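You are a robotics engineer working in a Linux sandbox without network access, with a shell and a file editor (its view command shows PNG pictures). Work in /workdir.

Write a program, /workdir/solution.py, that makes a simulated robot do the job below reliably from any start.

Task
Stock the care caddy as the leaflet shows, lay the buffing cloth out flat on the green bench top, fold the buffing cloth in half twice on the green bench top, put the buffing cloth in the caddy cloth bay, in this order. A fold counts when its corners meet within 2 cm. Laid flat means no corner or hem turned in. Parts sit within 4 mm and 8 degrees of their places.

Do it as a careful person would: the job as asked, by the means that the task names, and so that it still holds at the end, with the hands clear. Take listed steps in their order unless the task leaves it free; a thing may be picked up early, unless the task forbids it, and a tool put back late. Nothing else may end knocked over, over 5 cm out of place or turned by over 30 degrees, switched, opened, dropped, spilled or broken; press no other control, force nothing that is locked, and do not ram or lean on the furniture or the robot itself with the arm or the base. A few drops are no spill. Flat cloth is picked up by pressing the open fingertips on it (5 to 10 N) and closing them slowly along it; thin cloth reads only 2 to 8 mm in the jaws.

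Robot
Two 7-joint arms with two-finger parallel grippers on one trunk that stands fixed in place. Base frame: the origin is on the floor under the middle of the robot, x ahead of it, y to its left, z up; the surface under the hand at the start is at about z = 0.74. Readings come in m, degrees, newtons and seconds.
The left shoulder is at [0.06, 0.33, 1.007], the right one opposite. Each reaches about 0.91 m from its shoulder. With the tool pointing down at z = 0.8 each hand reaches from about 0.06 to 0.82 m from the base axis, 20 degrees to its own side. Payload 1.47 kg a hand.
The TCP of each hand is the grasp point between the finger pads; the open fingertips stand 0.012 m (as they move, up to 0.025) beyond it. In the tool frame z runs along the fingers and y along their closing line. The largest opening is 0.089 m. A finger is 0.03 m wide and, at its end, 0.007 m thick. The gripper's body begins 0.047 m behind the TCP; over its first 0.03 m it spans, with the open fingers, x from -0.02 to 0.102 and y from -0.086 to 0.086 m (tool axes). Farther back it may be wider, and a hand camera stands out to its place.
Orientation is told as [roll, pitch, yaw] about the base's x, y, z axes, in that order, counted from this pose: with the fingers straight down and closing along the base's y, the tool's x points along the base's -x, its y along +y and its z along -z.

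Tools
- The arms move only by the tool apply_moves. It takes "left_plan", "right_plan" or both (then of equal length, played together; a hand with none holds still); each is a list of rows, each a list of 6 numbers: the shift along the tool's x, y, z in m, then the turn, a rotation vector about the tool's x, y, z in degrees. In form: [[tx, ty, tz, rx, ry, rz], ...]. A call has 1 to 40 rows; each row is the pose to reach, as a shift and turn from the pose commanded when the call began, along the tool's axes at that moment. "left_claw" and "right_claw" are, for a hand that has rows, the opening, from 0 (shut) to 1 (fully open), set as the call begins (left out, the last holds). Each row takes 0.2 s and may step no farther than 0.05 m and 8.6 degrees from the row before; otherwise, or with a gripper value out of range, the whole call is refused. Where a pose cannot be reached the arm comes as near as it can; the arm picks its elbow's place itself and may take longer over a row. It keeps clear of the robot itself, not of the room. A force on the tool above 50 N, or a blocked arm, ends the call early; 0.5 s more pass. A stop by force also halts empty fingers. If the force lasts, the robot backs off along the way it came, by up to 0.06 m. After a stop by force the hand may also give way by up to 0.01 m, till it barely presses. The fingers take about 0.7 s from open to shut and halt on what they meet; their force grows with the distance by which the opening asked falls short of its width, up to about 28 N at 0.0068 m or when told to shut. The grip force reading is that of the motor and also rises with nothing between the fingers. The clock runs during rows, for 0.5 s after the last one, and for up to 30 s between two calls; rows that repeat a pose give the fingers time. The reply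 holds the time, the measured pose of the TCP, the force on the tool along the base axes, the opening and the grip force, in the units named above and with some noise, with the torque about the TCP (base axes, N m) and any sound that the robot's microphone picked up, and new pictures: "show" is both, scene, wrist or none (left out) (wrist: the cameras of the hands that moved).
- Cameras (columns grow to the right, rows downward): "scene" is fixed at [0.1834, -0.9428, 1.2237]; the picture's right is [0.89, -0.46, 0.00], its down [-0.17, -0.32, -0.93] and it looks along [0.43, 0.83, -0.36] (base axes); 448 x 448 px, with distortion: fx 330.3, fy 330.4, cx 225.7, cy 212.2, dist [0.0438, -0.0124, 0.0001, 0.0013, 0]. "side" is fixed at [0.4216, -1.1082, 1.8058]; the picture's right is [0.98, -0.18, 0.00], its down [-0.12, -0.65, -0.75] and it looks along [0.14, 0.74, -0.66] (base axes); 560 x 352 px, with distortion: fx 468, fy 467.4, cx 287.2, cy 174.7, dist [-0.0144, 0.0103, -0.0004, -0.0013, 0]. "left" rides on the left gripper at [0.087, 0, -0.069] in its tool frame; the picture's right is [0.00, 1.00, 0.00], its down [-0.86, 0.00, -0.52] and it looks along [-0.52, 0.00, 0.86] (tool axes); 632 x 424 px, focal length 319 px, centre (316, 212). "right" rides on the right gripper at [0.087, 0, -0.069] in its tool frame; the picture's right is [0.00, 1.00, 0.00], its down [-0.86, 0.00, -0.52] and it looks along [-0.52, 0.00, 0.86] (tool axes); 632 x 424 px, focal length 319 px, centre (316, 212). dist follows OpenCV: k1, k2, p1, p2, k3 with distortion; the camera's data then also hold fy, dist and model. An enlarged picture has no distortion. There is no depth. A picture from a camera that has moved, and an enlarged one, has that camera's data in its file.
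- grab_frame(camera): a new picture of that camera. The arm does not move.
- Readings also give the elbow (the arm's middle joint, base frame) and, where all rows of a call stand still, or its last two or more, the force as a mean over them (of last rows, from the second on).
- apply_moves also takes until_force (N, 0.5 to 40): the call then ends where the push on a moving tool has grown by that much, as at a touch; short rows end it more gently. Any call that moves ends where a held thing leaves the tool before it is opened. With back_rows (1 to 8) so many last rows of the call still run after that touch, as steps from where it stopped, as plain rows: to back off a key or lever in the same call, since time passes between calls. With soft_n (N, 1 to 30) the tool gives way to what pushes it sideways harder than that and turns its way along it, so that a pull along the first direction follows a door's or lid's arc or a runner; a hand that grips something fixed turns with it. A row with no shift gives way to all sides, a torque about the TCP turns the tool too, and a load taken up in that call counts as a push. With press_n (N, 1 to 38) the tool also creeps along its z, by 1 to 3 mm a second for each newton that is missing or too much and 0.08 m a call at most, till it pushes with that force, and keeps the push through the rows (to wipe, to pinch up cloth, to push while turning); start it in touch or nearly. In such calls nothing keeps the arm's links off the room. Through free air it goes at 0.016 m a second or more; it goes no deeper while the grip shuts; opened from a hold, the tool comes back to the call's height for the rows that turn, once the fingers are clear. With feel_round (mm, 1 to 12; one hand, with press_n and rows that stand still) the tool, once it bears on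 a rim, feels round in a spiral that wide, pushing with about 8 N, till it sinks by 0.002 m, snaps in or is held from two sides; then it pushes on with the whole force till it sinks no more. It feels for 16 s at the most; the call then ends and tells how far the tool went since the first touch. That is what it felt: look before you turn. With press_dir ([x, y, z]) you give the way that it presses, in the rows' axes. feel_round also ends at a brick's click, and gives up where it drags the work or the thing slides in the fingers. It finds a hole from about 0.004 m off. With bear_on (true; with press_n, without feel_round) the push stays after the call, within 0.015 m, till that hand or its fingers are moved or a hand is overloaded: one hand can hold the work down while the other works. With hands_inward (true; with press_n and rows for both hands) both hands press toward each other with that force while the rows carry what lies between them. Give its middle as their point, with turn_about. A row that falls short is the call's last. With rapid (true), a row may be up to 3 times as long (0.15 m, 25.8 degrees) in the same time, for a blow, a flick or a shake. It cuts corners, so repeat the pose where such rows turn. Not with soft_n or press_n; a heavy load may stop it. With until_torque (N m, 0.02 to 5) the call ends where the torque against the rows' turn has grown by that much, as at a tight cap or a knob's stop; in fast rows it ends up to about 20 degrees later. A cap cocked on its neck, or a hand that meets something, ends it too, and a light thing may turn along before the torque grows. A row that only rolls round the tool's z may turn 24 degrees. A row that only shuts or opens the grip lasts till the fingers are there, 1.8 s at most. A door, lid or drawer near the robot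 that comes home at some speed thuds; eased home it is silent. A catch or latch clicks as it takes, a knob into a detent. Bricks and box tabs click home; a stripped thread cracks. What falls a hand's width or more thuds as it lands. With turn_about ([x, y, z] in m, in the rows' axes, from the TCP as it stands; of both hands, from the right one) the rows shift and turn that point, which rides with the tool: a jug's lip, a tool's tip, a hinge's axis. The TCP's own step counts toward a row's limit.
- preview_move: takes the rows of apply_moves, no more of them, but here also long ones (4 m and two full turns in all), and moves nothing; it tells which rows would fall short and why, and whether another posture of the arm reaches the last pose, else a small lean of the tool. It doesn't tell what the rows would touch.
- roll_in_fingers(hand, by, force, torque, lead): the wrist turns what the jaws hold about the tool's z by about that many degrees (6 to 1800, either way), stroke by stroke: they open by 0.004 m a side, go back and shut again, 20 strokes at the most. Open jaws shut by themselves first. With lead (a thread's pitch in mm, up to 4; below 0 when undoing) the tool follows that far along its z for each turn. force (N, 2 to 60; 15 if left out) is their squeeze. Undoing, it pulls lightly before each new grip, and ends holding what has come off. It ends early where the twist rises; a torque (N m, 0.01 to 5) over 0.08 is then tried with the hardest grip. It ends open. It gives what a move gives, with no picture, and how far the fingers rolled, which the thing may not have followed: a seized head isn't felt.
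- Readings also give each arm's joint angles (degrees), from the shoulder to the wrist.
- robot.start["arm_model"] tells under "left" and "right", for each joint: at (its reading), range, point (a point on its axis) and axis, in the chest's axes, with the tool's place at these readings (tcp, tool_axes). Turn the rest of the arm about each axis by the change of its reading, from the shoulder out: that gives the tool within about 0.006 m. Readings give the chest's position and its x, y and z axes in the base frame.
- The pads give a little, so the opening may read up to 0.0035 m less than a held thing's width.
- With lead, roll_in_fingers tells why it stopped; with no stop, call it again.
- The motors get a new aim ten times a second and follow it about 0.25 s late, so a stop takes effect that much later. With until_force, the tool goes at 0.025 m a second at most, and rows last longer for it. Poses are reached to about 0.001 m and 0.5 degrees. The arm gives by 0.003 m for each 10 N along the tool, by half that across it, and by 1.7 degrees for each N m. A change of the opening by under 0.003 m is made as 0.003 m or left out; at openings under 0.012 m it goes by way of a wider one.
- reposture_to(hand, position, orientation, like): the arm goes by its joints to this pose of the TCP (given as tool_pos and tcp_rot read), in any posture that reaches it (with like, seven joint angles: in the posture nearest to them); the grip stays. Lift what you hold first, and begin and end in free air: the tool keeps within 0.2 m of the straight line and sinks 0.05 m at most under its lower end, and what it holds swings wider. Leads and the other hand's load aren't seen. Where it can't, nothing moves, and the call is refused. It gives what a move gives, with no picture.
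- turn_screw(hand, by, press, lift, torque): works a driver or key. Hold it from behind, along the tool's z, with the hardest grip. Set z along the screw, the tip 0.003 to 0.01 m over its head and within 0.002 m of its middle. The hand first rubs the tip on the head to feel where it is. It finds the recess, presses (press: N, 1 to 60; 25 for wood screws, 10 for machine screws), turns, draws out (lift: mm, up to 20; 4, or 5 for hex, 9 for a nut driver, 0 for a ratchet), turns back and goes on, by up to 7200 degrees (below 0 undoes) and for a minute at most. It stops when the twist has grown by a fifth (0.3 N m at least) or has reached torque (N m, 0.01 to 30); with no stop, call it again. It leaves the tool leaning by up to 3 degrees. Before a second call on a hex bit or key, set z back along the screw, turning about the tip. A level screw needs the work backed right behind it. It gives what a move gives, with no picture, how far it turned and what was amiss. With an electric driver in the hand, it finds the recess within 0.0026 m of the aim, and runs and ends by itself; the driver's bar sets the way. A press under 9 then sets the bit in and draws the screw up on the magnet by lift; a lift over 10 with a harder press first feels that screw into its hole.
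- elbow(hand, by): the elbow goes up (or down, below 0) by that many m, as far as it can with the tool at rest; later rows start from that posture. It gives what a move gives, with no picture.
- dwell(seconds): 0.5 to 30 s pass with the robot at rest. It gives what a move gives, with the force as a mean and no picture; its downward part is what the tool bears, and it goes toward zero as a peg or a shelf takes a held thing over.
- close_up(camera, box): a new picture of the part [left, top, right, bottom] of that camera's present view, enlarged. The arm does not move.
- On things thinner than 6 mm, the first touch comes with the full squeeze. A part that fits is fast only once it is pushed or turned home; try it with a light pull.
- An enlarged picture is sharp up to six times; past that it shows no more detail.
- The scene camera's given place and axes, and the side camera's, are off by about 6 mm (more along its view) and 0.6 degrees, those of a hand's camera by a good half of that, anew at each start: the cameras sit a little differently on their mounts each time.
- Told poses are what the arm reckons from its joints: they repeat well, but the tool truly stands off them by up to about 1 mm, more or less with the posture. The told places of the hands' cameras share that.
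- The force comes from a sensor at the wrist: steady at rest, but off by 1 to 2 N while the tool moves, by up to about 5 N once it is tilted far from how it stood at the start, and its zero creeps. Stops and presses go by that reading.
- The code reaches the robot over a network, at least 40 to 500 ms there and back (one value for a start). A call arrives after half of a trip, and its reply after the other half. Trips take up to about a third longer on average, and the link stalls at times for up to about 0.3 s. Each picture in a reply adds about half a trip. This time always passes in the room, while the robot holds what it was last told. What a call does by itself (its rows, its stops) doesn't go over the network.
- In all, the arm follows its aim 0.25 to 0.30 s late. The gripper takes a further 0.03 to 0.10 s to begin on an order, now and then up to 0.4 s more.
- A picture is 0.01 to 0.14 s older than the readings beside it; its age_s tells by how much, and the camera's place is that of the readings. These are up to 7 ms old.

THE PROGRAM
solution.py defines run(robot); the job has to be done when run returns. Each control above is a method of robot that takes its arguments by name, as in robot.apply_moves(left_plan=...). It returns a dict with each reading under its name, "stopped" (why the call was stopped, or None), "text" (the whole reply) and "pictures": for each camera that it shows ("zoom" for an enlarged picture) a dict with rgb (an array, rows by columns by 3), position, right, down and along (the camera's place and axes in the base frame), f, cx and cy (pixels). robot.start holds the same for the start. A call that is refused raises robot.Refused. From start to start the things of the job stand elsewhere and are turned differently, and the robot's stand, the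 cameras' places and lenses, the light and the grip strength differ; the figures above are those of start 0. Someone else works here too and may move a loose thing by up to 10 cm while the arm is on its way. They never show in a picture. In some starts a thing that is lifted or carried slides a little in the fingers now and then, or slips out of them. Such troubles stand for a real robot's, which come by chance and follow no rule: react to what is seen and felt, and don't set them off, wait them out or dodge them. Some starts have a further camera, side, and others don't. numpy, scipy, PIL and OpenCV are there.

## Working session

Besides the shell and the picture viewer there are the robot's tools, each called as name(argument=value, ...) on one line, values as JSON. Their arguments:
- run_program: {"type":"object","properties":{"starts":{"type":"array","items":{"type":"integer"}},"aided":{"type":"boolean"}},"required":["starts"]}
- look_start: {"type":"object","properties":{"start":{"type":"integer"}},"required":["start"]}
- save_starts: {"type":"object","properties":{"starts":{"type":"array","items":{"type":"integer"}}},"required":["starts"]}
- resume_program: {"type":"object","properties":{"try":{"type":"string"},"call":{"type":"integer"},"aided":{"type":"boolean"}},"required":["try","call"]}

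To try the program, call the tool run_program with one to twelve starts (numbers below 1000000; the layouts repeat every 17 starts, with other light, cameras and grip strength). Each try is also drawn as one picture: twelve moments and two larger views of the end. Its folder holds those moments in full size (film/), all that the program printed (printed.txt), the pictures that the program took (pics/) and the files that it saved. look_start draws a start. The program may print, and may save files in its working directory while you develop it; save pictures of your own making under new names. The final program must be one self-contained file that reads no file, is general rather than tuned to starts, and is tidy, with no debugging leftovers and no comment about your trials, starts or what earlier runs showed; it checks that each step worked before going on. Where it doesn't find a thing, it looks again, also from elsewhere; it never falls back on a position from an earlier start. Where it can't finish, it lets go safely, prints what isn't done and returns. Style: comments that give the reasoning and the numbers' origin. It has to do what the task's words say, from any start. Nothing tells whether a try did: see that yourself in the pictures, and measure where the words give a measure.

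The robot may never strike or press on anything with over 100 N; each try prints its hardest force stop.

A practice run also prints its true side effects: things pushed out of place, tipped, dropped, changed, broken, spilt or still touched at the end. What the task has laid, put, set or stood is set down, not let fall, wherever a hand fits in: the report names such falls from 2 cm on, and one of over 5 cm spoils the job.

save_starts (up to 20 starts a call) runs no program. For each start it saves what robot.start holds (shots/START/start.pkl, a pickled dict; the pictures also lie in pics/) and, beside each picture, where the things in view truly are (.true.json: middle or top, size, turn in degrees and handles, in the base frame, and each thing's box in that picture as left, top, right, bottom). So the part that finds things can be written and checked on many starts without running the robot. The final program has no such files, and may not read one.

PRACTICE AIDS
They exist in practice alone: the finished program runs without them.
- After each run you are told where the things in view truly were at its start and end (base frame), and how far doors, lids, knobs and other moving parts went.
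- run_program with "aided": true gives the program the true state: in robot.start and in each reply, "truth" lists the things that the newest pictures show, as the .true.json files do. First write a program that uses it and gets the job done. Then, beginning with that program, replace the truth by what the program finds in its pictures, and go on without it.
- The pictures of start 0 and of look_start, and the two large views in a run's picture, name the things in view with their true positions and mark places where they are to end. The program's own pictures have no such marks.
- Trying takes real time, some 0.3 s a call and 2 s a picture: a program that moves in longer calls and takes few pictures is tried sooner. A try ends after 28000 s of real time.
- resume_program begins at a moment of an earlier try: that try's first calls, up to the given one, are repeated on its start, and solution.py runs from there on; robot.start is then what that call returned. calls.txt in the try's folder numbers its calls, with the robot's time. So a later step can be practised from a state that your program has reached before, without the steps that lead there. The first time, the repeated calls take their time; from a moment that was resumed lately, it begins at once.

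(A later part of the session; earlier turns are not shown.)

```bash
cd /workdir && cat dev/d_bench.py; cat dev/c1.py dev/r1.py dev/quiet.py dev/dbg.py
```

```text
# ---------------------------------------------------------------------------
# What is known of the room, and getting about in it
# ---------------------------------------------------------------------------
HOVER = 0.90        # TCP height at which the fingertips clear the tallest bottle by 0.02 m


class Bench:
    """Looks round, keeps track of the things, and takes the hands from place to place."""

    def __init__(self, robot):
        self.rig = Rig(robot)
        self.steps = leaflet_steps()
        self.parts = sum(self.steps, [])
        self.caddy = self.leaflet = self.front = self.heap = None
        self.views = [hand_view(self.rig, hand, robot.start) for hand in HANDS]
        self.map_room()

    # -- the room ---------------------------------------------------------------
    def map_room(self):
        """The bench's edges, the leaflet and the caddy, from the pictures so far."""
        front, left = green_edges(self.views)
        self.front = self.front if front is None else front
        if left is not None:
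            self.rig.wall_y = left - 0.012      # the edge is good to that much
        self.leaflet = Leaflet.find(self.views)
        self.rig.obstacles = [] if self.leaflet is None else Leaflet.blocks(self.leaflet)
        self.caddy = self.caddy or Caddy.find(self.views)

    def look_round(self):
        """Get the arms ready, find the caddy and measure the cameras' mounts on it."""
        rig = self.rig
        # The hands start with joint 7 near its end, where the elbows would swing out.
        rig.play({"left": [(rig.pose("left")[0], attitude(150))],
                  "right": [(rig.pose("right")[0], attitude(-120))]})
        for hand in HANDS:
            rig.swing_elbow(hand)
        if rig.wall_y is None:
            self.views.append(self.look_from("left", [(rig.pose("left")[0], attitude(90))]))
            self.map_room()
        self.park("left")
        for spot in ((0.55, -0.15), (0.55, 0.1), (0.5, -0.4)):
            if self.caddy is None:
                self.views.append(self.overview("right", spot, 0.42))
                self.map_room()
        if self.caddy is None:
            raise Failed("the caddy is not to be seen")
        self.calibrate()
        self.views.append(self.overview("right", self.caddy.point((-0.10, 0.06), BENCH), 0.42))
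        self.map_room()
        for part in self.parts:
            best = 0.0
            for view in self.views[::-1]:
                pose, value = part.find(view, self.mask(view, part), self.floor()) if best < 0.6 else (None, 0)
                if pose is not None and value > best:
                    part.pose, best = pose, value

    def calibrate(self):
        """Pockets leave 1 mm of play and the camera's place is told to 3.5 mm only.
        Seen from three sides, the caddy's edges give both its pose and that error."""
        centre = self.caddy.point((0, -0.08), HOVER + 0.01)
        azimuth = bearing(centre - self.rig.chain["right"].shoulder)
        views = [self.look_from("right", [self.leant("right", centre - back * heading(yaw), attitude(yaw))
                                          for back in (0.0, 0.03, -0.03, 0.06)])
                 for yaw in azimuth + np.array([290, 180, 70])]
        self.caddy = Caddy.find(views, self.caddy.pose[:2])
        if self.caddy is None:
            raise Failed("the caddy is not to be seen")
        self.caddy.fit(views)
        self.rig.mount["right"] = self.caddy.fit(views, mount=np.zeros(6))
        self.views[HANDS.index("right")].seat(self.rig.mount["right"])
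        self.views += views

    # -- getting about ----------------------------------------------------------
    def leant(self, hand, pos, rot):
        """The pose, with the fingers leant outward (or, close by, inward) as
        far as the arm's reach needs; or None."""
        outward = at(pos - self.rig.chain[hand].shoulder, 0)
        for lean in np.radians([0, 10, 20, 30]) * np.sign(np.linalg.norm(outward) - 0.45):
            pose = pos, turn(np.cross(unit(outward), UP), lean) @ rot
            if self.rig.fits(hand, [pose]):
                return pose
        return None

    def travel(self, hand, pose, **options):
        """Go to a pose above the things on the bench; if the straight way is barred,
        by way of a point where the arm and the wrist are in the middle of their ranges."""
        rig, shoulder = self.rig, self.rig.chain[hand].shoulder
        pos, rot = rig.pose(hand)
        if pos[2] < HOVER - 0.05:
            path = {hand: [self.leant(hand, at(pos, HOVER), rot) or (at(pos, HOVER), rot)]}
            rig.prepare(path)
            rig.play(path, anyway=True)

        def via(end, height):
            azimuth = bearing(end[0] - shoulder)
            point = at(shoulder + 0.42 * heading(azimuth), max(end[0][2], height))
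            point[1] = min(point[1], (rig.wall_y or 1) - 0.2)
            return point, attitude(azimuth + 180)

        for _ in range(3):
            usual = rig.swing_elbow(hand, tolerance=25 if hand == "right" else 60)
            start = rig.pose(hand)
            paths = [[pose]] + [[via(end, height) for end in ends] + [pose]
                                for height in (0.98, 1.12) for ends in ([pose], [start], [start, pose])]
            path = next((path for path in paths if usual and rig.prepare({hand: path})), None)
            if path is not None or not rig.fits(hand, [pose]):
                break
            # Boxed in at the edge of its range: toward that middle there is always more room.
            print("   BOXED", hand)
            middle = via(start, 1.02)[0], attitude(bearing(-start[1][:, 0]))
            rig.go(hand, *between(start, middle, 0.5, 0)[:2], step=0.015, degrees=4, anyway=True)
        reply = rig.play({hand: path or [pose]}, **options)
        if reply["stopped"] or np.linalg.norm(rig.pose(hand)[0] - pose[0]) > 0.01:
            raise Failed(f"the {hand} hand did not get to {np.round(pose[0], 3)}")

    def park(self, hand):
        """Out of the other hand's way and sight."""
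        y = min(0.48, (self.rig.wall_y or 0.45) - 0.11) if hand == "left" else -0.3
        pos = np.array([0.38, y, 1.0])
        if np.linalg.norm(self.rig.pose(hand)[0] - pos) > 0.02:
            self.travel(hand, (pos, attitude(180)), grip=0.03)

    def look_from(self, hand, poses):
        """A picture from the first of these poses that the arm can take."""
        for pose in poses:
            if pose is not None and self.rig.fits(hand, [pose]):
                self.travel(hand, pose, hold=1)
                return hand_view(self.rig, hand)
        raise Failed(f"the {hand} hand cannot get its camera there")

    def overview(self, hand, spot, height, yaws=(180, 150, 210, 120, 240), lean=18):
        """A picture from `height` above the bench, nearly straight down on the spot."""
        poses = []
        for back in (0.0, 0.05, 0.1, 0.15):
            for yaw in yaws:
                rot = attitude(yaw, lean, yaw + 180)
                eye = at(spot, BENCH + height) - (back, 0, 0)
                poses.append((eye - rot @ CAMERA_AT, rot))
        return self.look_from(hand, poses)

    # -- the things -------------------------------------------------------------
    def floor(self, near=None, radius=0.0):
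        """Points 4 mm apart where a loose part can be: on the bench, on the caddy or in its bay."""
        points = level_grid(*REACHED, 0.004, BENCH).reshape(-1, 3)
        if near is not None:
            points = points[np.linalg.norm(points[:, :2] - near[:2], axis=1) < radius]
        # The bench goes on 0.02 m in front of its green top.
        keep = ((points[:, 0] > (self.front or 0) - 0.015) & (points[:, 1] < (self.rig.wall_y or 1))
                & (np.abs(points[:, 1] - self.caddy.pose[1] - 0.1) < 0.5))
        for block in self.rig.obstacles:
            keep &= block.distance(points) > 0.006
        points[:, 2] = self.caddy.height(points)
        return points[keep]

    def mask(self, view, but=None):
        """The picture without the leaflet, and without the parts that stand in front of `but`."""
        def away(part):
            return np.inf if part is None or part.pose is None else np.linalg.norm((part.pose[0] - view.pos)[:2])

        bodies = [block.points() for block in self.rig.obstacles]
        if but is not None and but.shape.main == "grey" and self.front is not None:
            # The room's floor, seen past the bench's front, is grey too.
            bodies.append(level_grid((self.front - 0.62, -1), (self.front, 1), 0.04, BENCH).reshape(-1, 3))
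        for part in self.parts:
            if away(part) < away(but):
                bodies += part.shape.bodies(*part.pose)
        return view.without(bodies, margin=2)

    def note_parts(self, view, parts, fallen=False):
        """Update these parts' poses from a picture; gives those that it shows."""
        shown = []
        for part in parts:
            mask, found = self.mask(view, part), (None, 0)
            if part.pose is not None:
                middle = part.block().centre
                found = part.find(view, mask, self.floor(middle, 0.012), not part.upright())
            if found[0] is None:
                found = max((part.find(view, mask, self.floor(), f) for f in {False, fallen}), key=lambda r: r[1])
            if found[0] is not None:
                part.pose, part.sure = found
                shown.append(part)
        return shown

    def hunt(self, part, last=None):
        """Look for a part, standing or fallen, from one place after another."""
        last = last if part.pose is None else part.pose[0]
        part.pose = None
        spots = [self.caddy.point(xy, BENCH) for xy in ((-0.15, -0.08), (-0.1, 0.25), (0.05, -0.15))]
        for yaws in ((180, 150, 210), (100, 120, 80), (270, 250, 290)):
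            for spot in ([] if last is None else [last + 0.09 * heading(yaws[0] + 180)]) + spots:
                try:
                    view = self.overview("right", spot, 0.34, yaws, lean=8)
                except Failed:
                    continue
                self.note_parts(view, [p for p in self.parts if p is not part and not p.seated])
                if self.note_parts(view, [part], fallen=True):
                    return
        raise Failed(f"the {part.name} is not to be seen")

    def clearance(self, points, poses, but=None):
        """The least distance of these points, taken to each of the poses, from the
        other things. The caddy and the bench count 0.01 m more: nothing there tips over."""
        points = np.vstack([pos + points @ rot.T for pos, rot in poses])
        blocks = self.rig.obstacles + [p.block() for p in self.parts if p is not but and p.pose is not None]
        firm = min(self.caddy.distance(points).min(), points[:, 2].min() - BENCH)
        return min([block.distance(points).min() for block in blocks] + [firm + 0.01 * (firm > 0.001)])

    def free_spots(self, part):
        """A few places on the green top, near the part, that are well clear of everything else."""
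        points = level_grid((self.front + 0.05, self.caddy.pose[1] - 0.2),
                            (self.caddy.pose[0] + 0.05, self.caddy.pose[1] + 0.35), 0.02, BENCH).reshape(-1, 3)
        blocks = self.rig.obstacles + [p.block() for p in self.parts if p is not part and p.pose is not None]
        room = np.min([block.distance(points) for block in blocks + [self.caddy]], 0)
        merit = np.minimum(room, 0.07) - 0.1 * np.linalg.norm(points - part.pose[0], axis=1)
        spots = []
        for point in points[np.argsort(-merit)]:
            if len(spots) < 4 and all(np.linalg.norm(point - spot) > 0.05 for spot in spots):
                spots.append(point)
        return spots

    def recheck_caddy(self, view):
        """Fit the caddy's pose afresh to a close picture. False, with the caddy
        found anew, if it is not where it was."""
        filled, mask = [p.key for p in self.parts if p.seated], self.mask(view)
        fresh = Caddy(self.caddy.pose)
        fresh.fit([view], [mask], filled)
        if fresh.misfit > 0.6:
            fresh = Caddy.find([view], self.caddy.pose[:2]) or fresh
            fresh.fit([view], [mask], filled)
        moved = np.linalg.norm((fresh.pose - self.caddy.pose) * (1, 1, 0.1))
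        self.misfit = fresh.misfit
        if fresh.misfit < 0.6:
            self.caddy = fresh
            for part in self.parts:
                part.pose = part.seat(fresh) if part.seated else part.pose
        return moved < 0.004 or fresh.misfit > 0.6

    def shows_seated(self, view, part):
        """Whether the part's edges above the rim are where they are when it stands in its pocket."""
        seat, mask = part.seat(self.caddy), self.mask(view, part)
        pose, agreed = part.refine(view, mask, seat, 0.004, part.depth + 0.001)
        likeness = part.shape.likeness(view, pose[0][None], pose[1], mask, part.depth + 0.001)[0]
        print('     seat',part.key,(pose[0]-seat[0])*1e3,round(agreed,2),round(likeness,2))
        return agreed > 0.4 and likeness > 0.2 and np.linalg.norm(pose[0] - seat[0]) < 0.0025
VAR={}
def _snap(s,tag):
    g=s.rig; cam='side' if 'side' in g.robot.start['pictures'] or getattr(g,'hasside',False) else 'scene'
    if not hasattr(g,'sv'): g.sv=View(g.robot.start['pictures'].get(cam) or g.call('grab_frame',camera=cam)['pictures'][cam])
    hs=list(s.holding) or None
    c=np.mean([s.fingertip(h) for h in hs],0) if hs else s.spot.copy(); c=(c+at(s.middle,(c[2]+BENCH)/2))/2
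    u=g.sv.project(c); r=g.sv.f*0.22/np.linalg.norm(c-g.sv.pos); H,W=g.sv.rgb.shape[:2]
    u=np.clip(u,[1.5*r,r],[W-1.5*r,H-r])
    p=g.call('close_up',camera=cam,box=[int(u[0]-1.5*r),int(u[1]-r),int(u[0]+1.5*r),int(u[1]+r)])['pictures']['zoom']
    pickle.dump(dict(pic=p,truth=dict(g.truth)),open(f'x{g.n:03d}_{tag}.pkl','wb'))
def _cd(s,tag,hands,*a):
    r=s.rig.now; f=lambda v:np.round(np.array(v)*1e3).astype(int).tolist()
    if tag=='sides':
        o=a[0]; q,stray=o.quadrangle(); t=s.rig.truth.get('buffing cloth'); s.open=1 if s.folds else o.area/SIDE**2
        print(f"#{s.rig.n} t={r['clock']:.0f} LOOK folds={s.folds} open={o.area/SIDE**2:.2f} whole={o.whole} sides",f(np.linalg.norm(q-np.roll(q,1,0),axis=1)),'stray',f(stray),'mid',f(o.centre[:2]),*(['truth',f(t['own_corners']),t['lies_open'],t['top_z']] if t else []))
        return
    if tag not in ('carried','open','op','up'): print(f"#{s.rig.n} t={r['clock']:.0f} {tag}",*[f"{h[0]}{f(s.fingertip(h))} yaw{bearing(-s.rig.pose(h)[1][:,0])%360:.0f} ln{np.degrees(np.arccos(-s.rig.pose(h)[1][2,2])):.0f} sw{np.degrees(Chain.swivel(s.rig.chain[h].forward(s.rig.joints()[h])[2])):.0f} F{r[h+'_wrist_force']} w{r[h+'_gripper_width']*1e3:.1f}" for h in hands],*[f(x) for x in a])
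    if tag in SNAP: _snap(s,tag)
    if tag in WRIST and s.open>0.4:
        for h in hands:
            p=s.rig.call('close_up',camera=h,box=[196,190,436,350])['pictures']['zoom']; pickle.dump(dict(pic=p),open(f'w{s.rig.n:03d}_{tag}_{h[0]}.pkl','wb'))
SNAP=(); WRIST=()
Cloth.debug=_cd; Cloth.variant=lambda s,k,d:VAR.get(k,d)
VAR['rounds']=18
def run(robot):
    b=Bench(robot); g=b.rig
    try:
        b.look_round(); print('cad',b.caddy.pose*[1e3,1e3,57.3],round(b.caddy.misfit,2),[p.key for p in b.parts if p.pose is None],b.front,g.wall_y)
        Stocker(b).stock()
    except Exception: print(traceback.format_exc()[-900:])
    try:
        print('CLOTH',g.n)
        Cloth(b).stow(); print('DONE')
    except Exception: print(traceback.format_exc()[-900:])
    for h in HANDS: b.park(h)
    print('rt',round(time.time()-g.t0),g.now['clock'],[p.key for p in b.parts if not p.seated])
def _tr(s,g):
    t=s.rig.truth.get(g.part.name)
    if not t: return ''
    f,a=g.part_at(*s.rig.pose('right')); return (np.array(t['centre'])-f-a[:,2]*g.part.shape.height/2)@s.rig.pose('right')[1]*1e3,t['tilt']
def _d0(s,L):
    g=L['grasp']; print(f"#{s.rig.n} {g.part.key} up={g.part.upright()} yaw{g.yaw} p{g.pitch} sure={g.part.sure:.2f} low",(L['pose'][0]-g.part.pose[0])@L['rot']*1e3,round(L['agreed'],2),L['stopped'] or '')
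def _d(s,L):
    g=L['grasp']; print(f"     held w={s.rig.opening('right')} dy={s.dy*1e3:.1f}",L['values']*[1e3,57.3],'match %.2f still %.2f'%(L['match'],L['still']),'true',*_tr(s,g))
def _d2(s,L):
    g=L['grasp']; f=g.part_at(*s.rig.pose('right'))[0]; print('     in:',L['miss'][:2]*1e3,(f-L['seat'])*1e3,'misfit',round(s.bench.misfit,2),'t',s.rig.now['clock'])
Stocker.debug=_d; Stocker.debug2=_d2; Stocker.debug0=_d0
def run(robot):
    b=Bench(robot)
    try:
        b.look_round(); print('cad',b.caddy.pose*[1e3,1e3,57.3],round(b.caddy.misfit,2),[p.key for p in b.parts if p.pose is None])
        Stocker(b).stock()
    except Exception: print(traceback.format_exc()[-600:])
    print('rt',round(time.time()-b.rig.t0),b.rig.now['clock'],[p.key for p in b.parts if not p.seated])
# all prints go to a file, not to the reply
import builtins
_lf=open('log.txt','w')
def print(*a,**k): k.pop('flush',0); builtins.print(*a,file=_lf,flush=True,**k)


# ======================= DEBUG =======================
import time,pickle,traceback
np.set_printoptions(precision=1,suppress=True,linewidth=170)
_Rig=Rig
class Rig(_Rig):
    def __init__(s,robot):
        super().__init__(robot); s.truth={}; s.t0=time.time(); s.n=0; s.note(robot.start); s.tag=''; s.log=[]
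    def note(s,r):
        for t in r.get('truth') or []: s.truth[t['name']]=t
    def call(s,name,**a):
        if name=='reposture_to' and np.abs(np.radians(a['like'])-s.joints()[a['hand']]).max()>1: print('   WIDE',s.n+1,a['hand'],np.degrees(s.joints()[a['hand']]).round(),np.round(a['like']),a['position'])
        try: r=super().call(name,**a)
        except s.robot.Refused as e: print('   REFUSED',name,e,a.get('hand'),a.get('like'),np.degrees(s.joints()[a.get('hand','left')])); raise
        s.note(r); s.n+=1
        if 'other arm' in r['text']: print('   ARMS',round(s.room(s.joints(),[]),3),[np.degrees(q).round().tolist() for q in s.joints().values()])
        for l in r['text'].split('\n'):
            if not l.startswith(('left_','right_','clock','chest','stops so far','taken','left joints allow','right joints allow')) and 'times; it has' not in l and 'as much as was asked' not in l and l.strip(): s.log.append(f'{s.n} {l}'); QUIET and any(q in l for q in QUIET) or print('   !',s.n,l[:160])
        return r
    def say(s,tag,h):
        r=s.now
        print(f"#{s.n} {tag} t={r['clock']} rt={time.time()-s.t0:.0f} {h[0]} p={r[h+'_tool_pos']} F={r[h+'_wrist_force']} w={r[h+'_gripper_width']} g={r[h+'_finger_force']} sw={np.degrees(Chain.swivel(s.chain[h].forward(s.joints()[h])[2])):.0f}",flush=True)
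    def cloth(s):
        t=s.truth['buffing cloth']; print('  cloth',t['own_corners'],t['lies_open'],t['top_z']); return np.array(t['own_corners'])
    def play(s,paths,**k):
        try: return super().play(paths,**k)
        except Failed:
            J=s.joints(); rows=s.rows({h:s.pose(h) for h in paths},paths,0.04,10.)
            for ps in zip(*rows.values()):
                J2=dict(J,**{h:s.chain[h].solve(J[h],*p) for h,p in zip(rows,ps)}); bad=any(q is None for q in J2.values())
                if bad or s.slack(J2,rows)<0 or s.room(J2,rows)<0.008:
                    print('   WHY',list(rows),[(p[0]*1000).round() for p in ps],[np.degrees(q).round() for q in J.values()],None if bad else (round(s.slack(J2,rows),2),round(s.room(J2,rows),3))); break
                J=J2
            raise
QUIET=[]
_hand_view=hand_view
def hand_view(rig,hand,reply=None):
    reply=reply or rig.call('grab_frame',camera=hand)
    v=_hand_view(rig,hand,reply); v.n=rig.n
    import sys
    pickle.dump(dict(pic=reply['pictures'].get('zoom') or reply['pictures'][hand],hand=hand,mount=rig.mount[hand],light=v.light,read={k:x for k,x in rig.now.items() if k not in('pictures','text')},truth=dict(rig.truth),who=sys._getframe(1).f_code.co_name),open(f'p{rig.n:03d}{hand[0]}.pkl','wb'))
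    return v
```

```bash
cd /workdir && cat dev/x18.py dev/x20.py dev/t_edge.py dev/mkres.py
```

```text
def wr(c,tag,hands=HANDS,box=(106,100,526,424),snap=True):
    g=c.rig
    for h in hands:
        p=g.call('close_up',camera=h,box=list(box))['pictures']['zoom']; pickle.dump(dict(pic=p),open(f'w{g.n:03d}_{tag}_{h[0]}.pkl','wb'))
    t=g.truth['buffing cloth']; print(tag,np.round(np.array(t['own_corners'])*1e3).astype(int).tolist(),[g.opening(h) for h in hands],[np.round(c.fingertip(h)*1e3).tolist() for h in hands])
    if snap: _snap(c,tag)
def scoop(c,out,bite,press):
    g=c.rig; n=int(np.ceil(bite/0.012)); ops=np.linspace(bite,0,n+1)
    for a,op in zip(ops,ops[1:]):
        g.play({h:[(g.pose(h)[0]-(a-op)/2*out,g.pose(h)[1])] for h in c.holding},grip=op,hold=1,press_n=press,anyway=True)
    g.grip(c.holding,0.0,rows=2,press_n=press)
def folds(c,b,g):
    c.folds=1; o=show(c); q=o.quadrangle()[0]; m=(q+np.roll(q,1,0))/2; b.park('right')
    ends=sorted(max((m[0::2],m[1::2]),key=lambda e:np.linalg.norm(e[0]-e[1])),key=lambda p:-p[1]); w=unit(ends[1]-ends[0]); B=0.035; bite=B+0.008
    p=at(ends[0]+(B-bite/2)*w,BENCH); s=at(ends[0]+B*w,BENCH); e=at(ends[1]-B*w,BENCH)
    pts=[p,s+0.004*UP,s+0.35*(e-s)+0.08*UP,s+0.65*(e-s)+0.08*UP,e+0.012*UP]
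    plan=c.plan({'left':c.routes('left',pts,bearing(w))}); c.press_on(*plan,bite=bite,press=5); P=plan[0]['left']
    scoop(c,-w,bite,5); wr(c,'shut',['left'])
    for i in (3,4,5): c.carry({'left':[P[i]]}); wr(c,f'c{i}',['left'])
    pos,rot=g.pose('left'); g.go('left',pos+0.0*w,grip=0.02,hold=2); wr(c,'open',['left'])
    g.go('left',pos+0.055*w-0.004*UP,step=0.01); wr(c,'on',['left']); c.lift_off()
    c.folds=2; c.spot=(ends[1]-0.07*w); o=show(c); print(c.neat(o,2))
def wr(c,tag,hands=HANDS,box=(106,100,526,424),snap=True):
    g=c.rig
    for h in hands:
        p=g.call('close_up',camera=h,box=list(box))['pictures']['zoom']; pickle.dump(dict(pic=p),open(f'w{g.n:03d}_{tag}_{h[0]}.pkl','wb'))
    t=g.truth['buffing cloth']; print(tag,np.round(np.array(t['own_corners'])*1e3).astype(int).tolist(),[g.opening(h) for h in hands],[np.round(c.fingertip(h)*1e3,1).tolist() for h in hands],[g.now[h+'_wrist_force'] for h in hands])
    if snap: _snap(c,tag)
def away(c,b,g,face=120,bite=0.075,press=10):
    c.folds=2; c.spot=np.array([0.554,0.062,BENCH]); o=show(c); q=o.quadrangle()[0]; m=(q+np.roll(q,1,0))/2; b.park('right')
    i=np.argmax((m-o.centre)@heading(face)); out=unit(np.cross(q[i]-q[i-1],UP))
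    p=at(q.mean(0),BENCH); T=b.caddy.point(Caddy.BAY,Caddy.BAY_FLOOR)
    for way,h in itertools.product((180,90),HANDS[::-1]):
        pts=[p,at(p,0.85),at(T,0.85),T+0.04*UP,T+0.008*UP]
        plan=c.plan({h:c.routes(h,pts,bearing(out),wrap(way-bearing(out)))})
        if plan: break
    print(way,h); P=plan[0][h]; b.travel(h,P[0],grip=bite); g.swing_elbow(h,plan[1][h]); g.go(h,P[1][0]+0.02*UP,P[1][1])
    g.go(h,P[1][0]-0.003*UP,step=0.005,until_force=4); g.grip(h,bite,rows=4,press_n=press); c.holding=[h]; wr(c,'p',[h],snap=False)
    for op in (0.055,0.035,0.018,0): g.grip(h,op,rows=3,press_n=press); wr(c,'s',[h],snap=False)
    for i in range(2,6): c.carry({h:[P[i]]}); wr(c,f'c{i}',[h]*(i in (2,5)))
    g.grip(h,0,rows=4,press_n=6)
    for op in (0.03,0.05,0.07,0.085):
        g.grip(h,op,rows=3,press_n=6); wr(c,'op',[h],snap=False)
    c.lift_off(); c.spot=T; o=show(c); print(c.neat(o,2),c.in_bay(o))
exec(open('/workdir/dev/ld.py').read())
import os
S=pickle.load(open('dev/near.pkl','rb')); ims=[]
for f,a in S[int(sys.argv[1])::int(sys.argv[2])][:30]:
    v=load(f); o=outline_of(v); N=330; c=o.middle; t=time.time(); P,Nn=o.seams(); t=time.time()-t
    im=draw_outline(v,None,v.d['truth']['buffing cloth']['own_corners'],size=N,span=0.33,c=c); cv2.putText(im,f.split('start')[1][:-5]+' %.2f'%a,(4,16),0,0.5,(255,255,255),2)
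    px=lambda p:np.round(N/2-(np.atleast_2d(p)[:,[1,0]]-c[[1,0]])*N/0.33).astype(int).clip(0,N-1)
    q=px(P); im[q[:,1],q[:,0]]=(0,0,160)
    if hasattr(o,'flaps'):
        for p,w,*_ in o.flaps(): cv2.arrowedLine(im,tuple(px(p)[0].tolist()),tuple(px(p+0.076*heading(w))[0].tolist()),(255,255,255),2)
    ims+=[im]
montage(ims,6,size=(330,330)); print(t)
# mkres.py RUN/S@CALL=fn ... -> dev/res.py : benches as those runs knew them, picked by the clock
exec(open('/workdir/dev/ld.py').read())
import os
R=[]
for spec in sys.argv[1:]:
    spec,fn=spec.split('='); run,call=spec.split('@'); run=run.replace('/','_start'); n=int(run.split('start')[1]); call=int(call)
    fs=[f for f in sorted(glob.glob(f'runs/{run}/p*r.pkl')) if int(os.path.basename(f)[1:4])<=call] or sorted(glob.glob(f'runs/{run}/p*r.pkl'))
    d=pickle.load(open(fs[-1],'rb')); g,vs,T=shot(n%17); lf=Leaflet.find(vs); c0=T['care caddy']['centre']; c=d['truth'].get('care caddy') or T['care caddy']
    t=float([l for l in open(f'runs/{run}/calls.txt') if l.split()[0]==str(call)][0].split()[1])
    R.append((t,fn,[c['centre'][0],c['centre'][1],float(np.radians(c['yaw']+90))],c0[0]-0.254,c0[1]+0.667,lf.tolist(),d['mount'].tolist(),'side' in g.robot.start['pictures']))
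open('/workdir/dev/res.py','w').write(f'''
RES={R!r}
def run(robot):
    b=Bench.__new__(Bench); g=b.rig=Rig(robot); b.steps=leaflet_steps(); b.parts=sum(b.steps,[])
    t=g.call('dwell',seconds=0.5)['clock']; _,fn,cad,b.front,g.wall_y,lf,mt,g.hasside=min(RES,key=lambda r:abs(r[0]+1-t))
    b.caddy=Caddy(cad); b.leaflet=np.array(lf); g.obstacles=Leaflet.blocks(b.leaflet); g.mount['right']=np.array(mt)
    for p in b.parts: p.pose=p.seat(b.caddy); p.seated=True
    c=Cloth(b); c.spot=c.middle; print(fn,time.strftime('%X'))
    try: globals()[fn](c,b,g)
    except Exception: print(traceback.format_exc()[-900:])
    print('rt',round(time.time()-g.t0),g.now['clock']-t,time.strftime('%X'))
def show(c):
    o=c.look(); c.debug('sides',[],o); return o
''')
print([r[:2] for r in R])
```

```bash
cd /workdir && cp -r dev dev_bak6 && cat dev/ld.py dev/fake.py dev/t_plan.py dev/ed.py dev/both.sh dev/story.py dev/sum.py; cat dev/t_tab.py
```

```text
import sys,pickle,glob,json,time
exec(''.join(open(f'/workdir/dev/{n}.py').read() for n in ('a_motion','b_view','c_find')))
np.set_printoptions(precision=2,suppress=True,linewidth=170)
class FakeRobot: pass
def shot(s):
    d=pickle.load(open(f'/workdir/shots/{s}/start.pkl','rb')); T={}
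    for f in glob.glob(f'/workdir/shots/{s}/pics/*.true.json'):
        for t in json.load(open(f))['things']: T[t['name']]=t
    r=FakeRobot(); r.start=d; g=Rig(r)
    return g,[hand_view(g,h,d) for h in HANDS],T
def load(f):
    d=pickle.load(open(f,'rb')); v=View(d['pic'],d['mount'],d['light']); h=d['hand']; r=d['read']
    rot=Rotation.from_euler('xyz',r[h+'_tcp_rot'],degrees=True).as_matrix()@FINGERS_DOWN; pos=np.array(r[h+'_tool_pos'])
    v.free=v.without([pos+box_points(b,0.02)@rot.T for b in hand_boxes(r[h+'_gripper_width'])[:10]],margin=4 if d['mount'].any() else 14)
    v.tool=pos,rot; v.d=d
    return v
def montage(ims,cols,name='v/a.png',size=(500,336)):
    ims=[cv2.resize(i,size,interpolation=cv2.INTER_AREA) for i in ims]
    while len(ims)%cols: ims.append(ims[0]*0)
    cv2.imwrite(name,np.vstack([np.hstack(ims[k:k+cols]) for k in range(0,len(ims),cols)]))
exec(open('/workdir/dev/f_cloth.py').read())
def outline_of(v,z=BENCH+0.002):
    m=v.free.copy(); T=v.d['truth'].get('care caddy')
    cube=np.indices((2,2,2)).reshape(3,-1).T*2-1
    wood=v.without([np.array(T['centre'])+cube*[0.1,0.166,0.017]],base=np.ones_like(m))==0 if T else m<-1
    p=Outline.paint(v,m,wood); return None if p is None else Outline(v,p,m,z)
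def draw_outline(v,o,truth=None,size=500,span=0.42,c=None,marks=()):
    c=o.middle if c is None else c; k=size/span
    G=np.stack(np.meshgrid(c[0]+(size/2-np.arange(size))/k,c[1]+(size/2-np.arange(size))/k,indexing='ij'),-1); G=np.dstack([G,np.full((size,size),c[2])])
    im=np.ascontiguousarray(v.sample(v.rgb,v.project(G))[:,:,::-1]); P=lambda p:(int(round(size/2-(p[1]-c[1])*k)),int(round(size/2-(p[0]-c[0])*k)))
    if o is not None:
        for p in o.points[::4]: cv2.circle(im,P(p),0,(255,255,255),-1)
        for t in o.tips():
            cv2.line(im,P(t.point),P(t.point-0.012*t.inward),(0,0,255),1); cv2.putText(im,'%.2f'%t.merit if t.merit>0.02 else '',P(t.point-0.022*t.inward+(0,0.012,0)),0,0.42,(0,255,255),1)
    for i,p in enumerate(truth if truth is not None else []):
        q=v.onto(v.project(np.array(p)),c[2]); cv2.circle(im,P(q),5,(255,0,0),1); cv2.putText(im,str(i),(P(q)[0]+5,P(q)[1]+14),0,0.45,(255,0,0),1)
    for p in marks: cv2.drawMarker(im,P(p),(255,0,255),cv2.MARKER_CROSS,10,2)
    return im
# kinematic stand-in for the robot, for trying plans offline
import sys,pickle,glob,json,time
exec(''.join(open(f).read() for f in sorted(glob.glob('/workdir/dev/[a-h]_*.py'))))
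np.set_printoptions(precision=3,suppress=True,linewidth=170)
class Fake:
    def __init__(s,n):
        s.start=pickle.load(open(f'/workdir/shots/{n}/start.pkl','rb')); s.T={}
        for f in glob.glob(f'/workdir/shots/{n}/pics/*.true.json'):
            for t in json.load(open(f))['things']: s.T[t['name']]=t
        s.ch={h:Chain(s.start['arm_model'][h],np.array(s.start['chest position'])) for h in HANDS}
        s.q={h:np.radians(s.start[h+'_joint angles']) for h in HANDS}; s.w={h:0.089 for h in HANDS}; s.t=0; s.rep=0
    def read(s):
        r=dict(stopped=None,text='',clock=s.t)
        for h in HANDS:
            p,R=s.ch[h].forward(s.q[h])[:2]
            r.update({h+'_tool_pos':p.tolist(),h+'_tcp_rot':Rotation.from_matrix(R@FINGERS_DOWN).as_euler('xyz',degrees=True).tolist(),h+'_joint angles':np.degrees(s.q[h]).tolist(),h+'_gripper_width':max(s.w[h],0.007),h+'_wrist_force':[0,0,0]})
        return r
    def apply_moves(s,**k):
        for h in HANDS:
            if h+'_plan' in k:
                p,R=s.ch[h].forward(s.q[h])[:2]; rows=k[h+'_plan']
                if k.get('until_force')==2.0: rows=rows[:3]
                for row in rows:
                    q=s.ch[h].solve(s.q[h],p+R@row[:3],R@Rotation.from_rotvec(row[3:],degrees=True).as_matrix(),rounds=20); s.q[h]=s.q[h] if q is None else q
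                if h+'_claw' in k: s.w[h]=k[h+'_claw']*0.089
        s.t+=0.2*len(rows)+0.7
        return s.read()
    def reposture_to(s,hand,position,orientation,like):
        s.q[hand]=np.radians(like); s.t+=2; s.rep+=1; return s.read()
def setup(n):
    r=Fake(n); b=Bench(r); g=b.rig; c=r.T['care caddy']['centre']; b.caddy=Caddy([c[0],c[1],0]); b.front=c[0]-0.254; g.wall_y=c[1]+0.667
    for p in b.parts: p.pose=p.seat(b.caddy); p.seated=True
    g.play({"left": [(g.pose("left")[0], attitude(150))],"right": [(g.pose("right")[0], attitude(-120))]})
    for h in HANDS: g.swing_elbow(h)
    b.park('left'); return r,b,g
import os
exec(open('/workdir/dev/fake.py').read())
Cloth.variant=lambda s,k,d:d
def dbg(s,tag,hands,*a):
    if tag in('chose','fold'): print(' ',a[-1],end='')
    if tag=='stretched': print(' span%.2f'%(s.rig.pose('left')[0][1]-s.rig.pose('right')[0][1]),end='')
    if tag=='shut': print('  ',*[f"{h[0]}:yaw{bearing(-s.rig.pose(h)[1][:,0])%360:.0f} ln{np.degrees(np.arccos(-s.rig.pose(h)[1][2,2])):.0f} sw{np.degrees(Chain.swivel(s.rig.chain[h].forward(s.rig.joints()[h])[2])):.0f}" for h in hands],end='')
Cloth.debug=dbg
def mk(poly,only=None):
    c=np.mean(poly,0); R=attitude(180); v=View(dict(rgb=np.full((600,600,3),100,np.uint8),f=600,cx=300,cy=300,position=at(c,1.24),right=[0,-1,0],down=[-1,0,0],along=[0,0,-1]))
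    px=np.zeros((600,600),np.uint8); cv2.fillPoly(px,[v.project(np.array([at(p,BENCH) for p in poly])).round().astype(np.int32)],1)
    o=Outline(v,px,v.free,BENCH+0.002); T=o.tips()
    if only is not None: T=[t for t in T if min(np.linalg.norm(t.point-poly[i]) for i in only)<0.02]
    o.tips=lambda:T; return o
_prep=Rig.prepare
def prep(g,paths):
    x=_prep(g,paths)
    if len(paths)==2 and not x:
        J=g.joints(); print('prep',x,round(g.room(J,paths),4),[np.degrees(q).round() for q in J.values()])
        rows=g.rows({h:g.pose(h) for h in paths},paths,0.05,12.)
        for ps in zip(*rows.values()):
            J=dict(J,**{h:g.chain[h].solve(J[h],*p) for h,p in zip(rows,ps)})
            if any(q is None for q in J.values()): print('unreach',ps); break
            print('   ',[(p[0]*1000).round() for p in ps],[round(np.degrees(Chain.swivel(g.chain[h].forward(J[h])[2]))) for h in J],round(g.slack(J,rows),2),round(g.room(J,rows),4),np.degrees(J['left']).round())
    return x
Rig.prepare=prep
for n in map(int,sys.argv[1:]):
    r,b,g=setup(n); c=Cloth(b); print('\nstart',n,round(c.front,3),round(c.right,3),end='')
    def look():
        b.park('left'); P=c.viewpoint(c.spot); b.travel('right',P); print(' view',(P[0]+P[1]@CAMERA_AT-c.spot)[:2].round(2),end='')
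    def step(name,f):
        t=time.time(); t1=r.t; k=r.rep; print('\n ',name,end='')
        try: look(); x=f()
        except Failed as e: print(' FAILED',e,end=''); c.holding=[]
        else: print(' ->',x,end='')
        print(f' cpu{time.time()-t:.1f} sim{r.t-t1:.0f} rep{r.rep-k}',end='')
    h=at(r.T['buffing cloth']['centre'],BENCH); m=c.middle; S=SIDE/2
    H=[h+(0.03,0.12,0),h+(-0.06,0.02,0),h+(-0.02,-0.1,0),h+(0.06,-0.02,0)]
    if 'F' not in os.environ: step('heap',lambda:c.lay_out(mk(H))); step('trail',lambda:c.trail(mk(H),H))
    C=[m+(-S,S,0),m+(-S,-S,0),m+(S,-S,0),m+(S,S,0)]
    for nm,only in (('near',(0,1)),('far',(2,3)),('left',(0,3)),('right',(1,2)))*('F' not in os.environ): step(nm,lambda:c.lay_out(mk(C,only)))
    def rect(t,w,a,b): u=np.cross(w,UP); return [t+i*a/2*w+j*b/2*u for i,j in ((1,1),(1,-1),(-1,-1),(-1,1))]
    c.folds=0; step('fold1',lambda:c.fold(mk(C)))
    if c.folds==1: step('fold2',lambda:c.fold(mk(rect(c.spot,c.spine,S,SIDE))))
    if c.folds==2: step('bay',lambda:c.put_away(mk(rect(c.spot,c.spine,S,S))))
def sub(f,a,b,n=1):
    f='/workdir/dev/'+f; s=open(f).read(); assert s.count(a)==1 or (n==0 and s.count(a)),(f,s.count(a),a); open(f,'w').write(s.replace(a,b))
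# both.sh RUN/S cols WxH : top views above the snapshots
cd /workdir; r=$1; cut -c1-250 runs/${r/\//_start}/log.txt; TOP=1 N=${N:-300} python3 dev/story.py $r; cp v/a.png v/c.png; python3 dev/xs.py $2 $3 "$r:w" "$r:x"; python3 -c "
import cv2,numpy as np
a=cv2.imread('v/a.png');c=cv2.imread('v/c.png');w=max(a.shape[1],c.shape[1]);P=lambda i:np.pad(i,((0,0),(0,w-i.shape[1]),(0,0)));cv2.imwrite('v/a.png',np.vstack([P(c),P(a)]))"
# story.py RUN_startS [from [to]]: top views and side snapshots in order
exec(open('/workdir/dev/ld.py').read())
import os
ims=[]; N=int(os.environ.get('N',330))
for spec in sys.argv[1:]:
    run,*r=spec.split(':'); lo=int(r[0]) if r and r[0] else 0; hi=int(r[1]) if len(r)>1 else 9999
    run=run.replace('/','_start')
    fs=sorted(glob.glob(f'runs/{run}/p*r.pkl')+([] if os.environ.get('TOP') else glob.glob(f'runs/{run}/x*.pkl')),key=lambda f:int(os.path.basename(f)[1:4]))
    for f in fs:
        b=os.path.basename(f); n=int(b[1:4])
        if not lo<=n<=hi: continue
        if b[0]=='x':
            im=pickle.load(open(f,'rb'))['pic']['rgb'][:,:,::-1]; h,w=im.shape[:2]; im=np.ascontiguousarray(im[:,max(w-h,0)//2:max(w-h,0)//2+h])
        else:
            d=pickle.load(open(f,'rb'))
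            if d['who'] not in ('look','enlarged') or d['pic']['f']<345: continue
            v=load(f); o=outline_of(v)
            if o is None: continue
            im=draw_outline(v,o,d['truth'].get('buffing cloth',{}).get('own_corners'),size=N,span=max(0.25,np.ptp(o.points,axis=0).max()+0.07))
        im=cv2.resize(im,(N,N),interpolation=cv2.INTER_AREA); cv2.putText(im,run.split('start')[1]+' '+b[1:-4],(4,16),0,0.5,(255,255,255),2); ims.append(im)
montage(ims,min(1980//N,len(ims)),size=(N,N)); print(len(ims))
import sys,glob,re
for d in sorted(glob.glob(f'/workdir/runs/{sys.argv[1]}_*'),key=lambda s:int(s.split('start')[1])):
    out=[]
    for l in open(d+'/log.txt'):
        if 'LOOK' in l:
            m=re.search(r'folds=(\w+) open=([\d.]+)',l); out.append(('F'+m[1]+':' if m[1]!='None' else '')+m[2].lstrip('0'))
        elif ' chose ' in l:
            v=eval('['+l.split('] [')[-1]); out.append(('I' if v[3] else 'a')+('<' if v[1]<0 else '>')+(str(v[0]) if v[0] else '')+('s' if v[2]<200 else ''))
        elif ' trail ' in l: out.append('T')
        elif ' stretched' in l: out[-1]+='+'
        elif 'With the cloth' in l: out.append('!!'+l[16:50].strip())
        elif 'BOXED' in l: out.append('BOX')
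        elif l.startswith('DONE'): out.append('DONE')
        elif l.startswith('rt'): out.append(l.strip())
        elif 'Error' in l or 'Failed:' in l: out.append('['+l.strip()[-60:]+']')
    print(d.split('/')[-1],' '.join(out))
exec(open('/workdir/dev/ld.py').read())
import os,re
run=sys.argv[1]
for s in sorted(int(d.split('start')[1]) for d in glob.glob(f'runs/{run}_start*')):
    L=open(f'runs/{run}_start{s}/log.txt').read().split('\n'); act={}
    for l in L:
        m=re.match(r'#(\d+) t=\d+ chose \[(\d+), .*\] \[(-?\d+), (-?\d+), (\d+), (\d+)\]$',l)
        if m: act[int(m[1])]=(int(m[2]),int(m[4]),int(m[6]))
    print('start',s)
    for f in sorted(glob.glob(f'runs/{run}_start{s}/p*r.pkl')):
        d=pickle.load(open(f,'rb'))
        if d['who'] not in ('look','enlarged') or d['pic']['f']<345: continue
        v=load(f); o=outline_of(v); n=int(os.path.basename(f)[1:4])
        if o is None or o.area<0.66*SIDE**2: continue
        C=np.array(d['truth']['buffing cloth']['own_corners']); q=o.quadrangle()[0]
        def st(i):
            c=C[i]; dd=np.linalg.norm((q-c)[:,:2],axis=1).min()*1e3
            return f"{i}:"+('   .' if dd<13 else f"{'U' if c[2]<0.7425 else 'O'}{dd:3.0f}")
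        idx=np.argsort(C[:,0]); a=act.get(n); how=''
        if a: near=a[0]<o.centre[0]*1e3; how=('near' if near else 'far ')+(' same' if near==(a[1]<0) else ' FLIP')+(' iron' if a[2] else '')
        print(f"  {n} {o.area/SIDE**2:.2f} near",*[st(i) for i in sorted(idx[:2],key=lambda i:-C[i,1])],' far',*[st(i) for i in sorted(idx[2:],key=lambda i:-C[i,1])],' ->',how)
```

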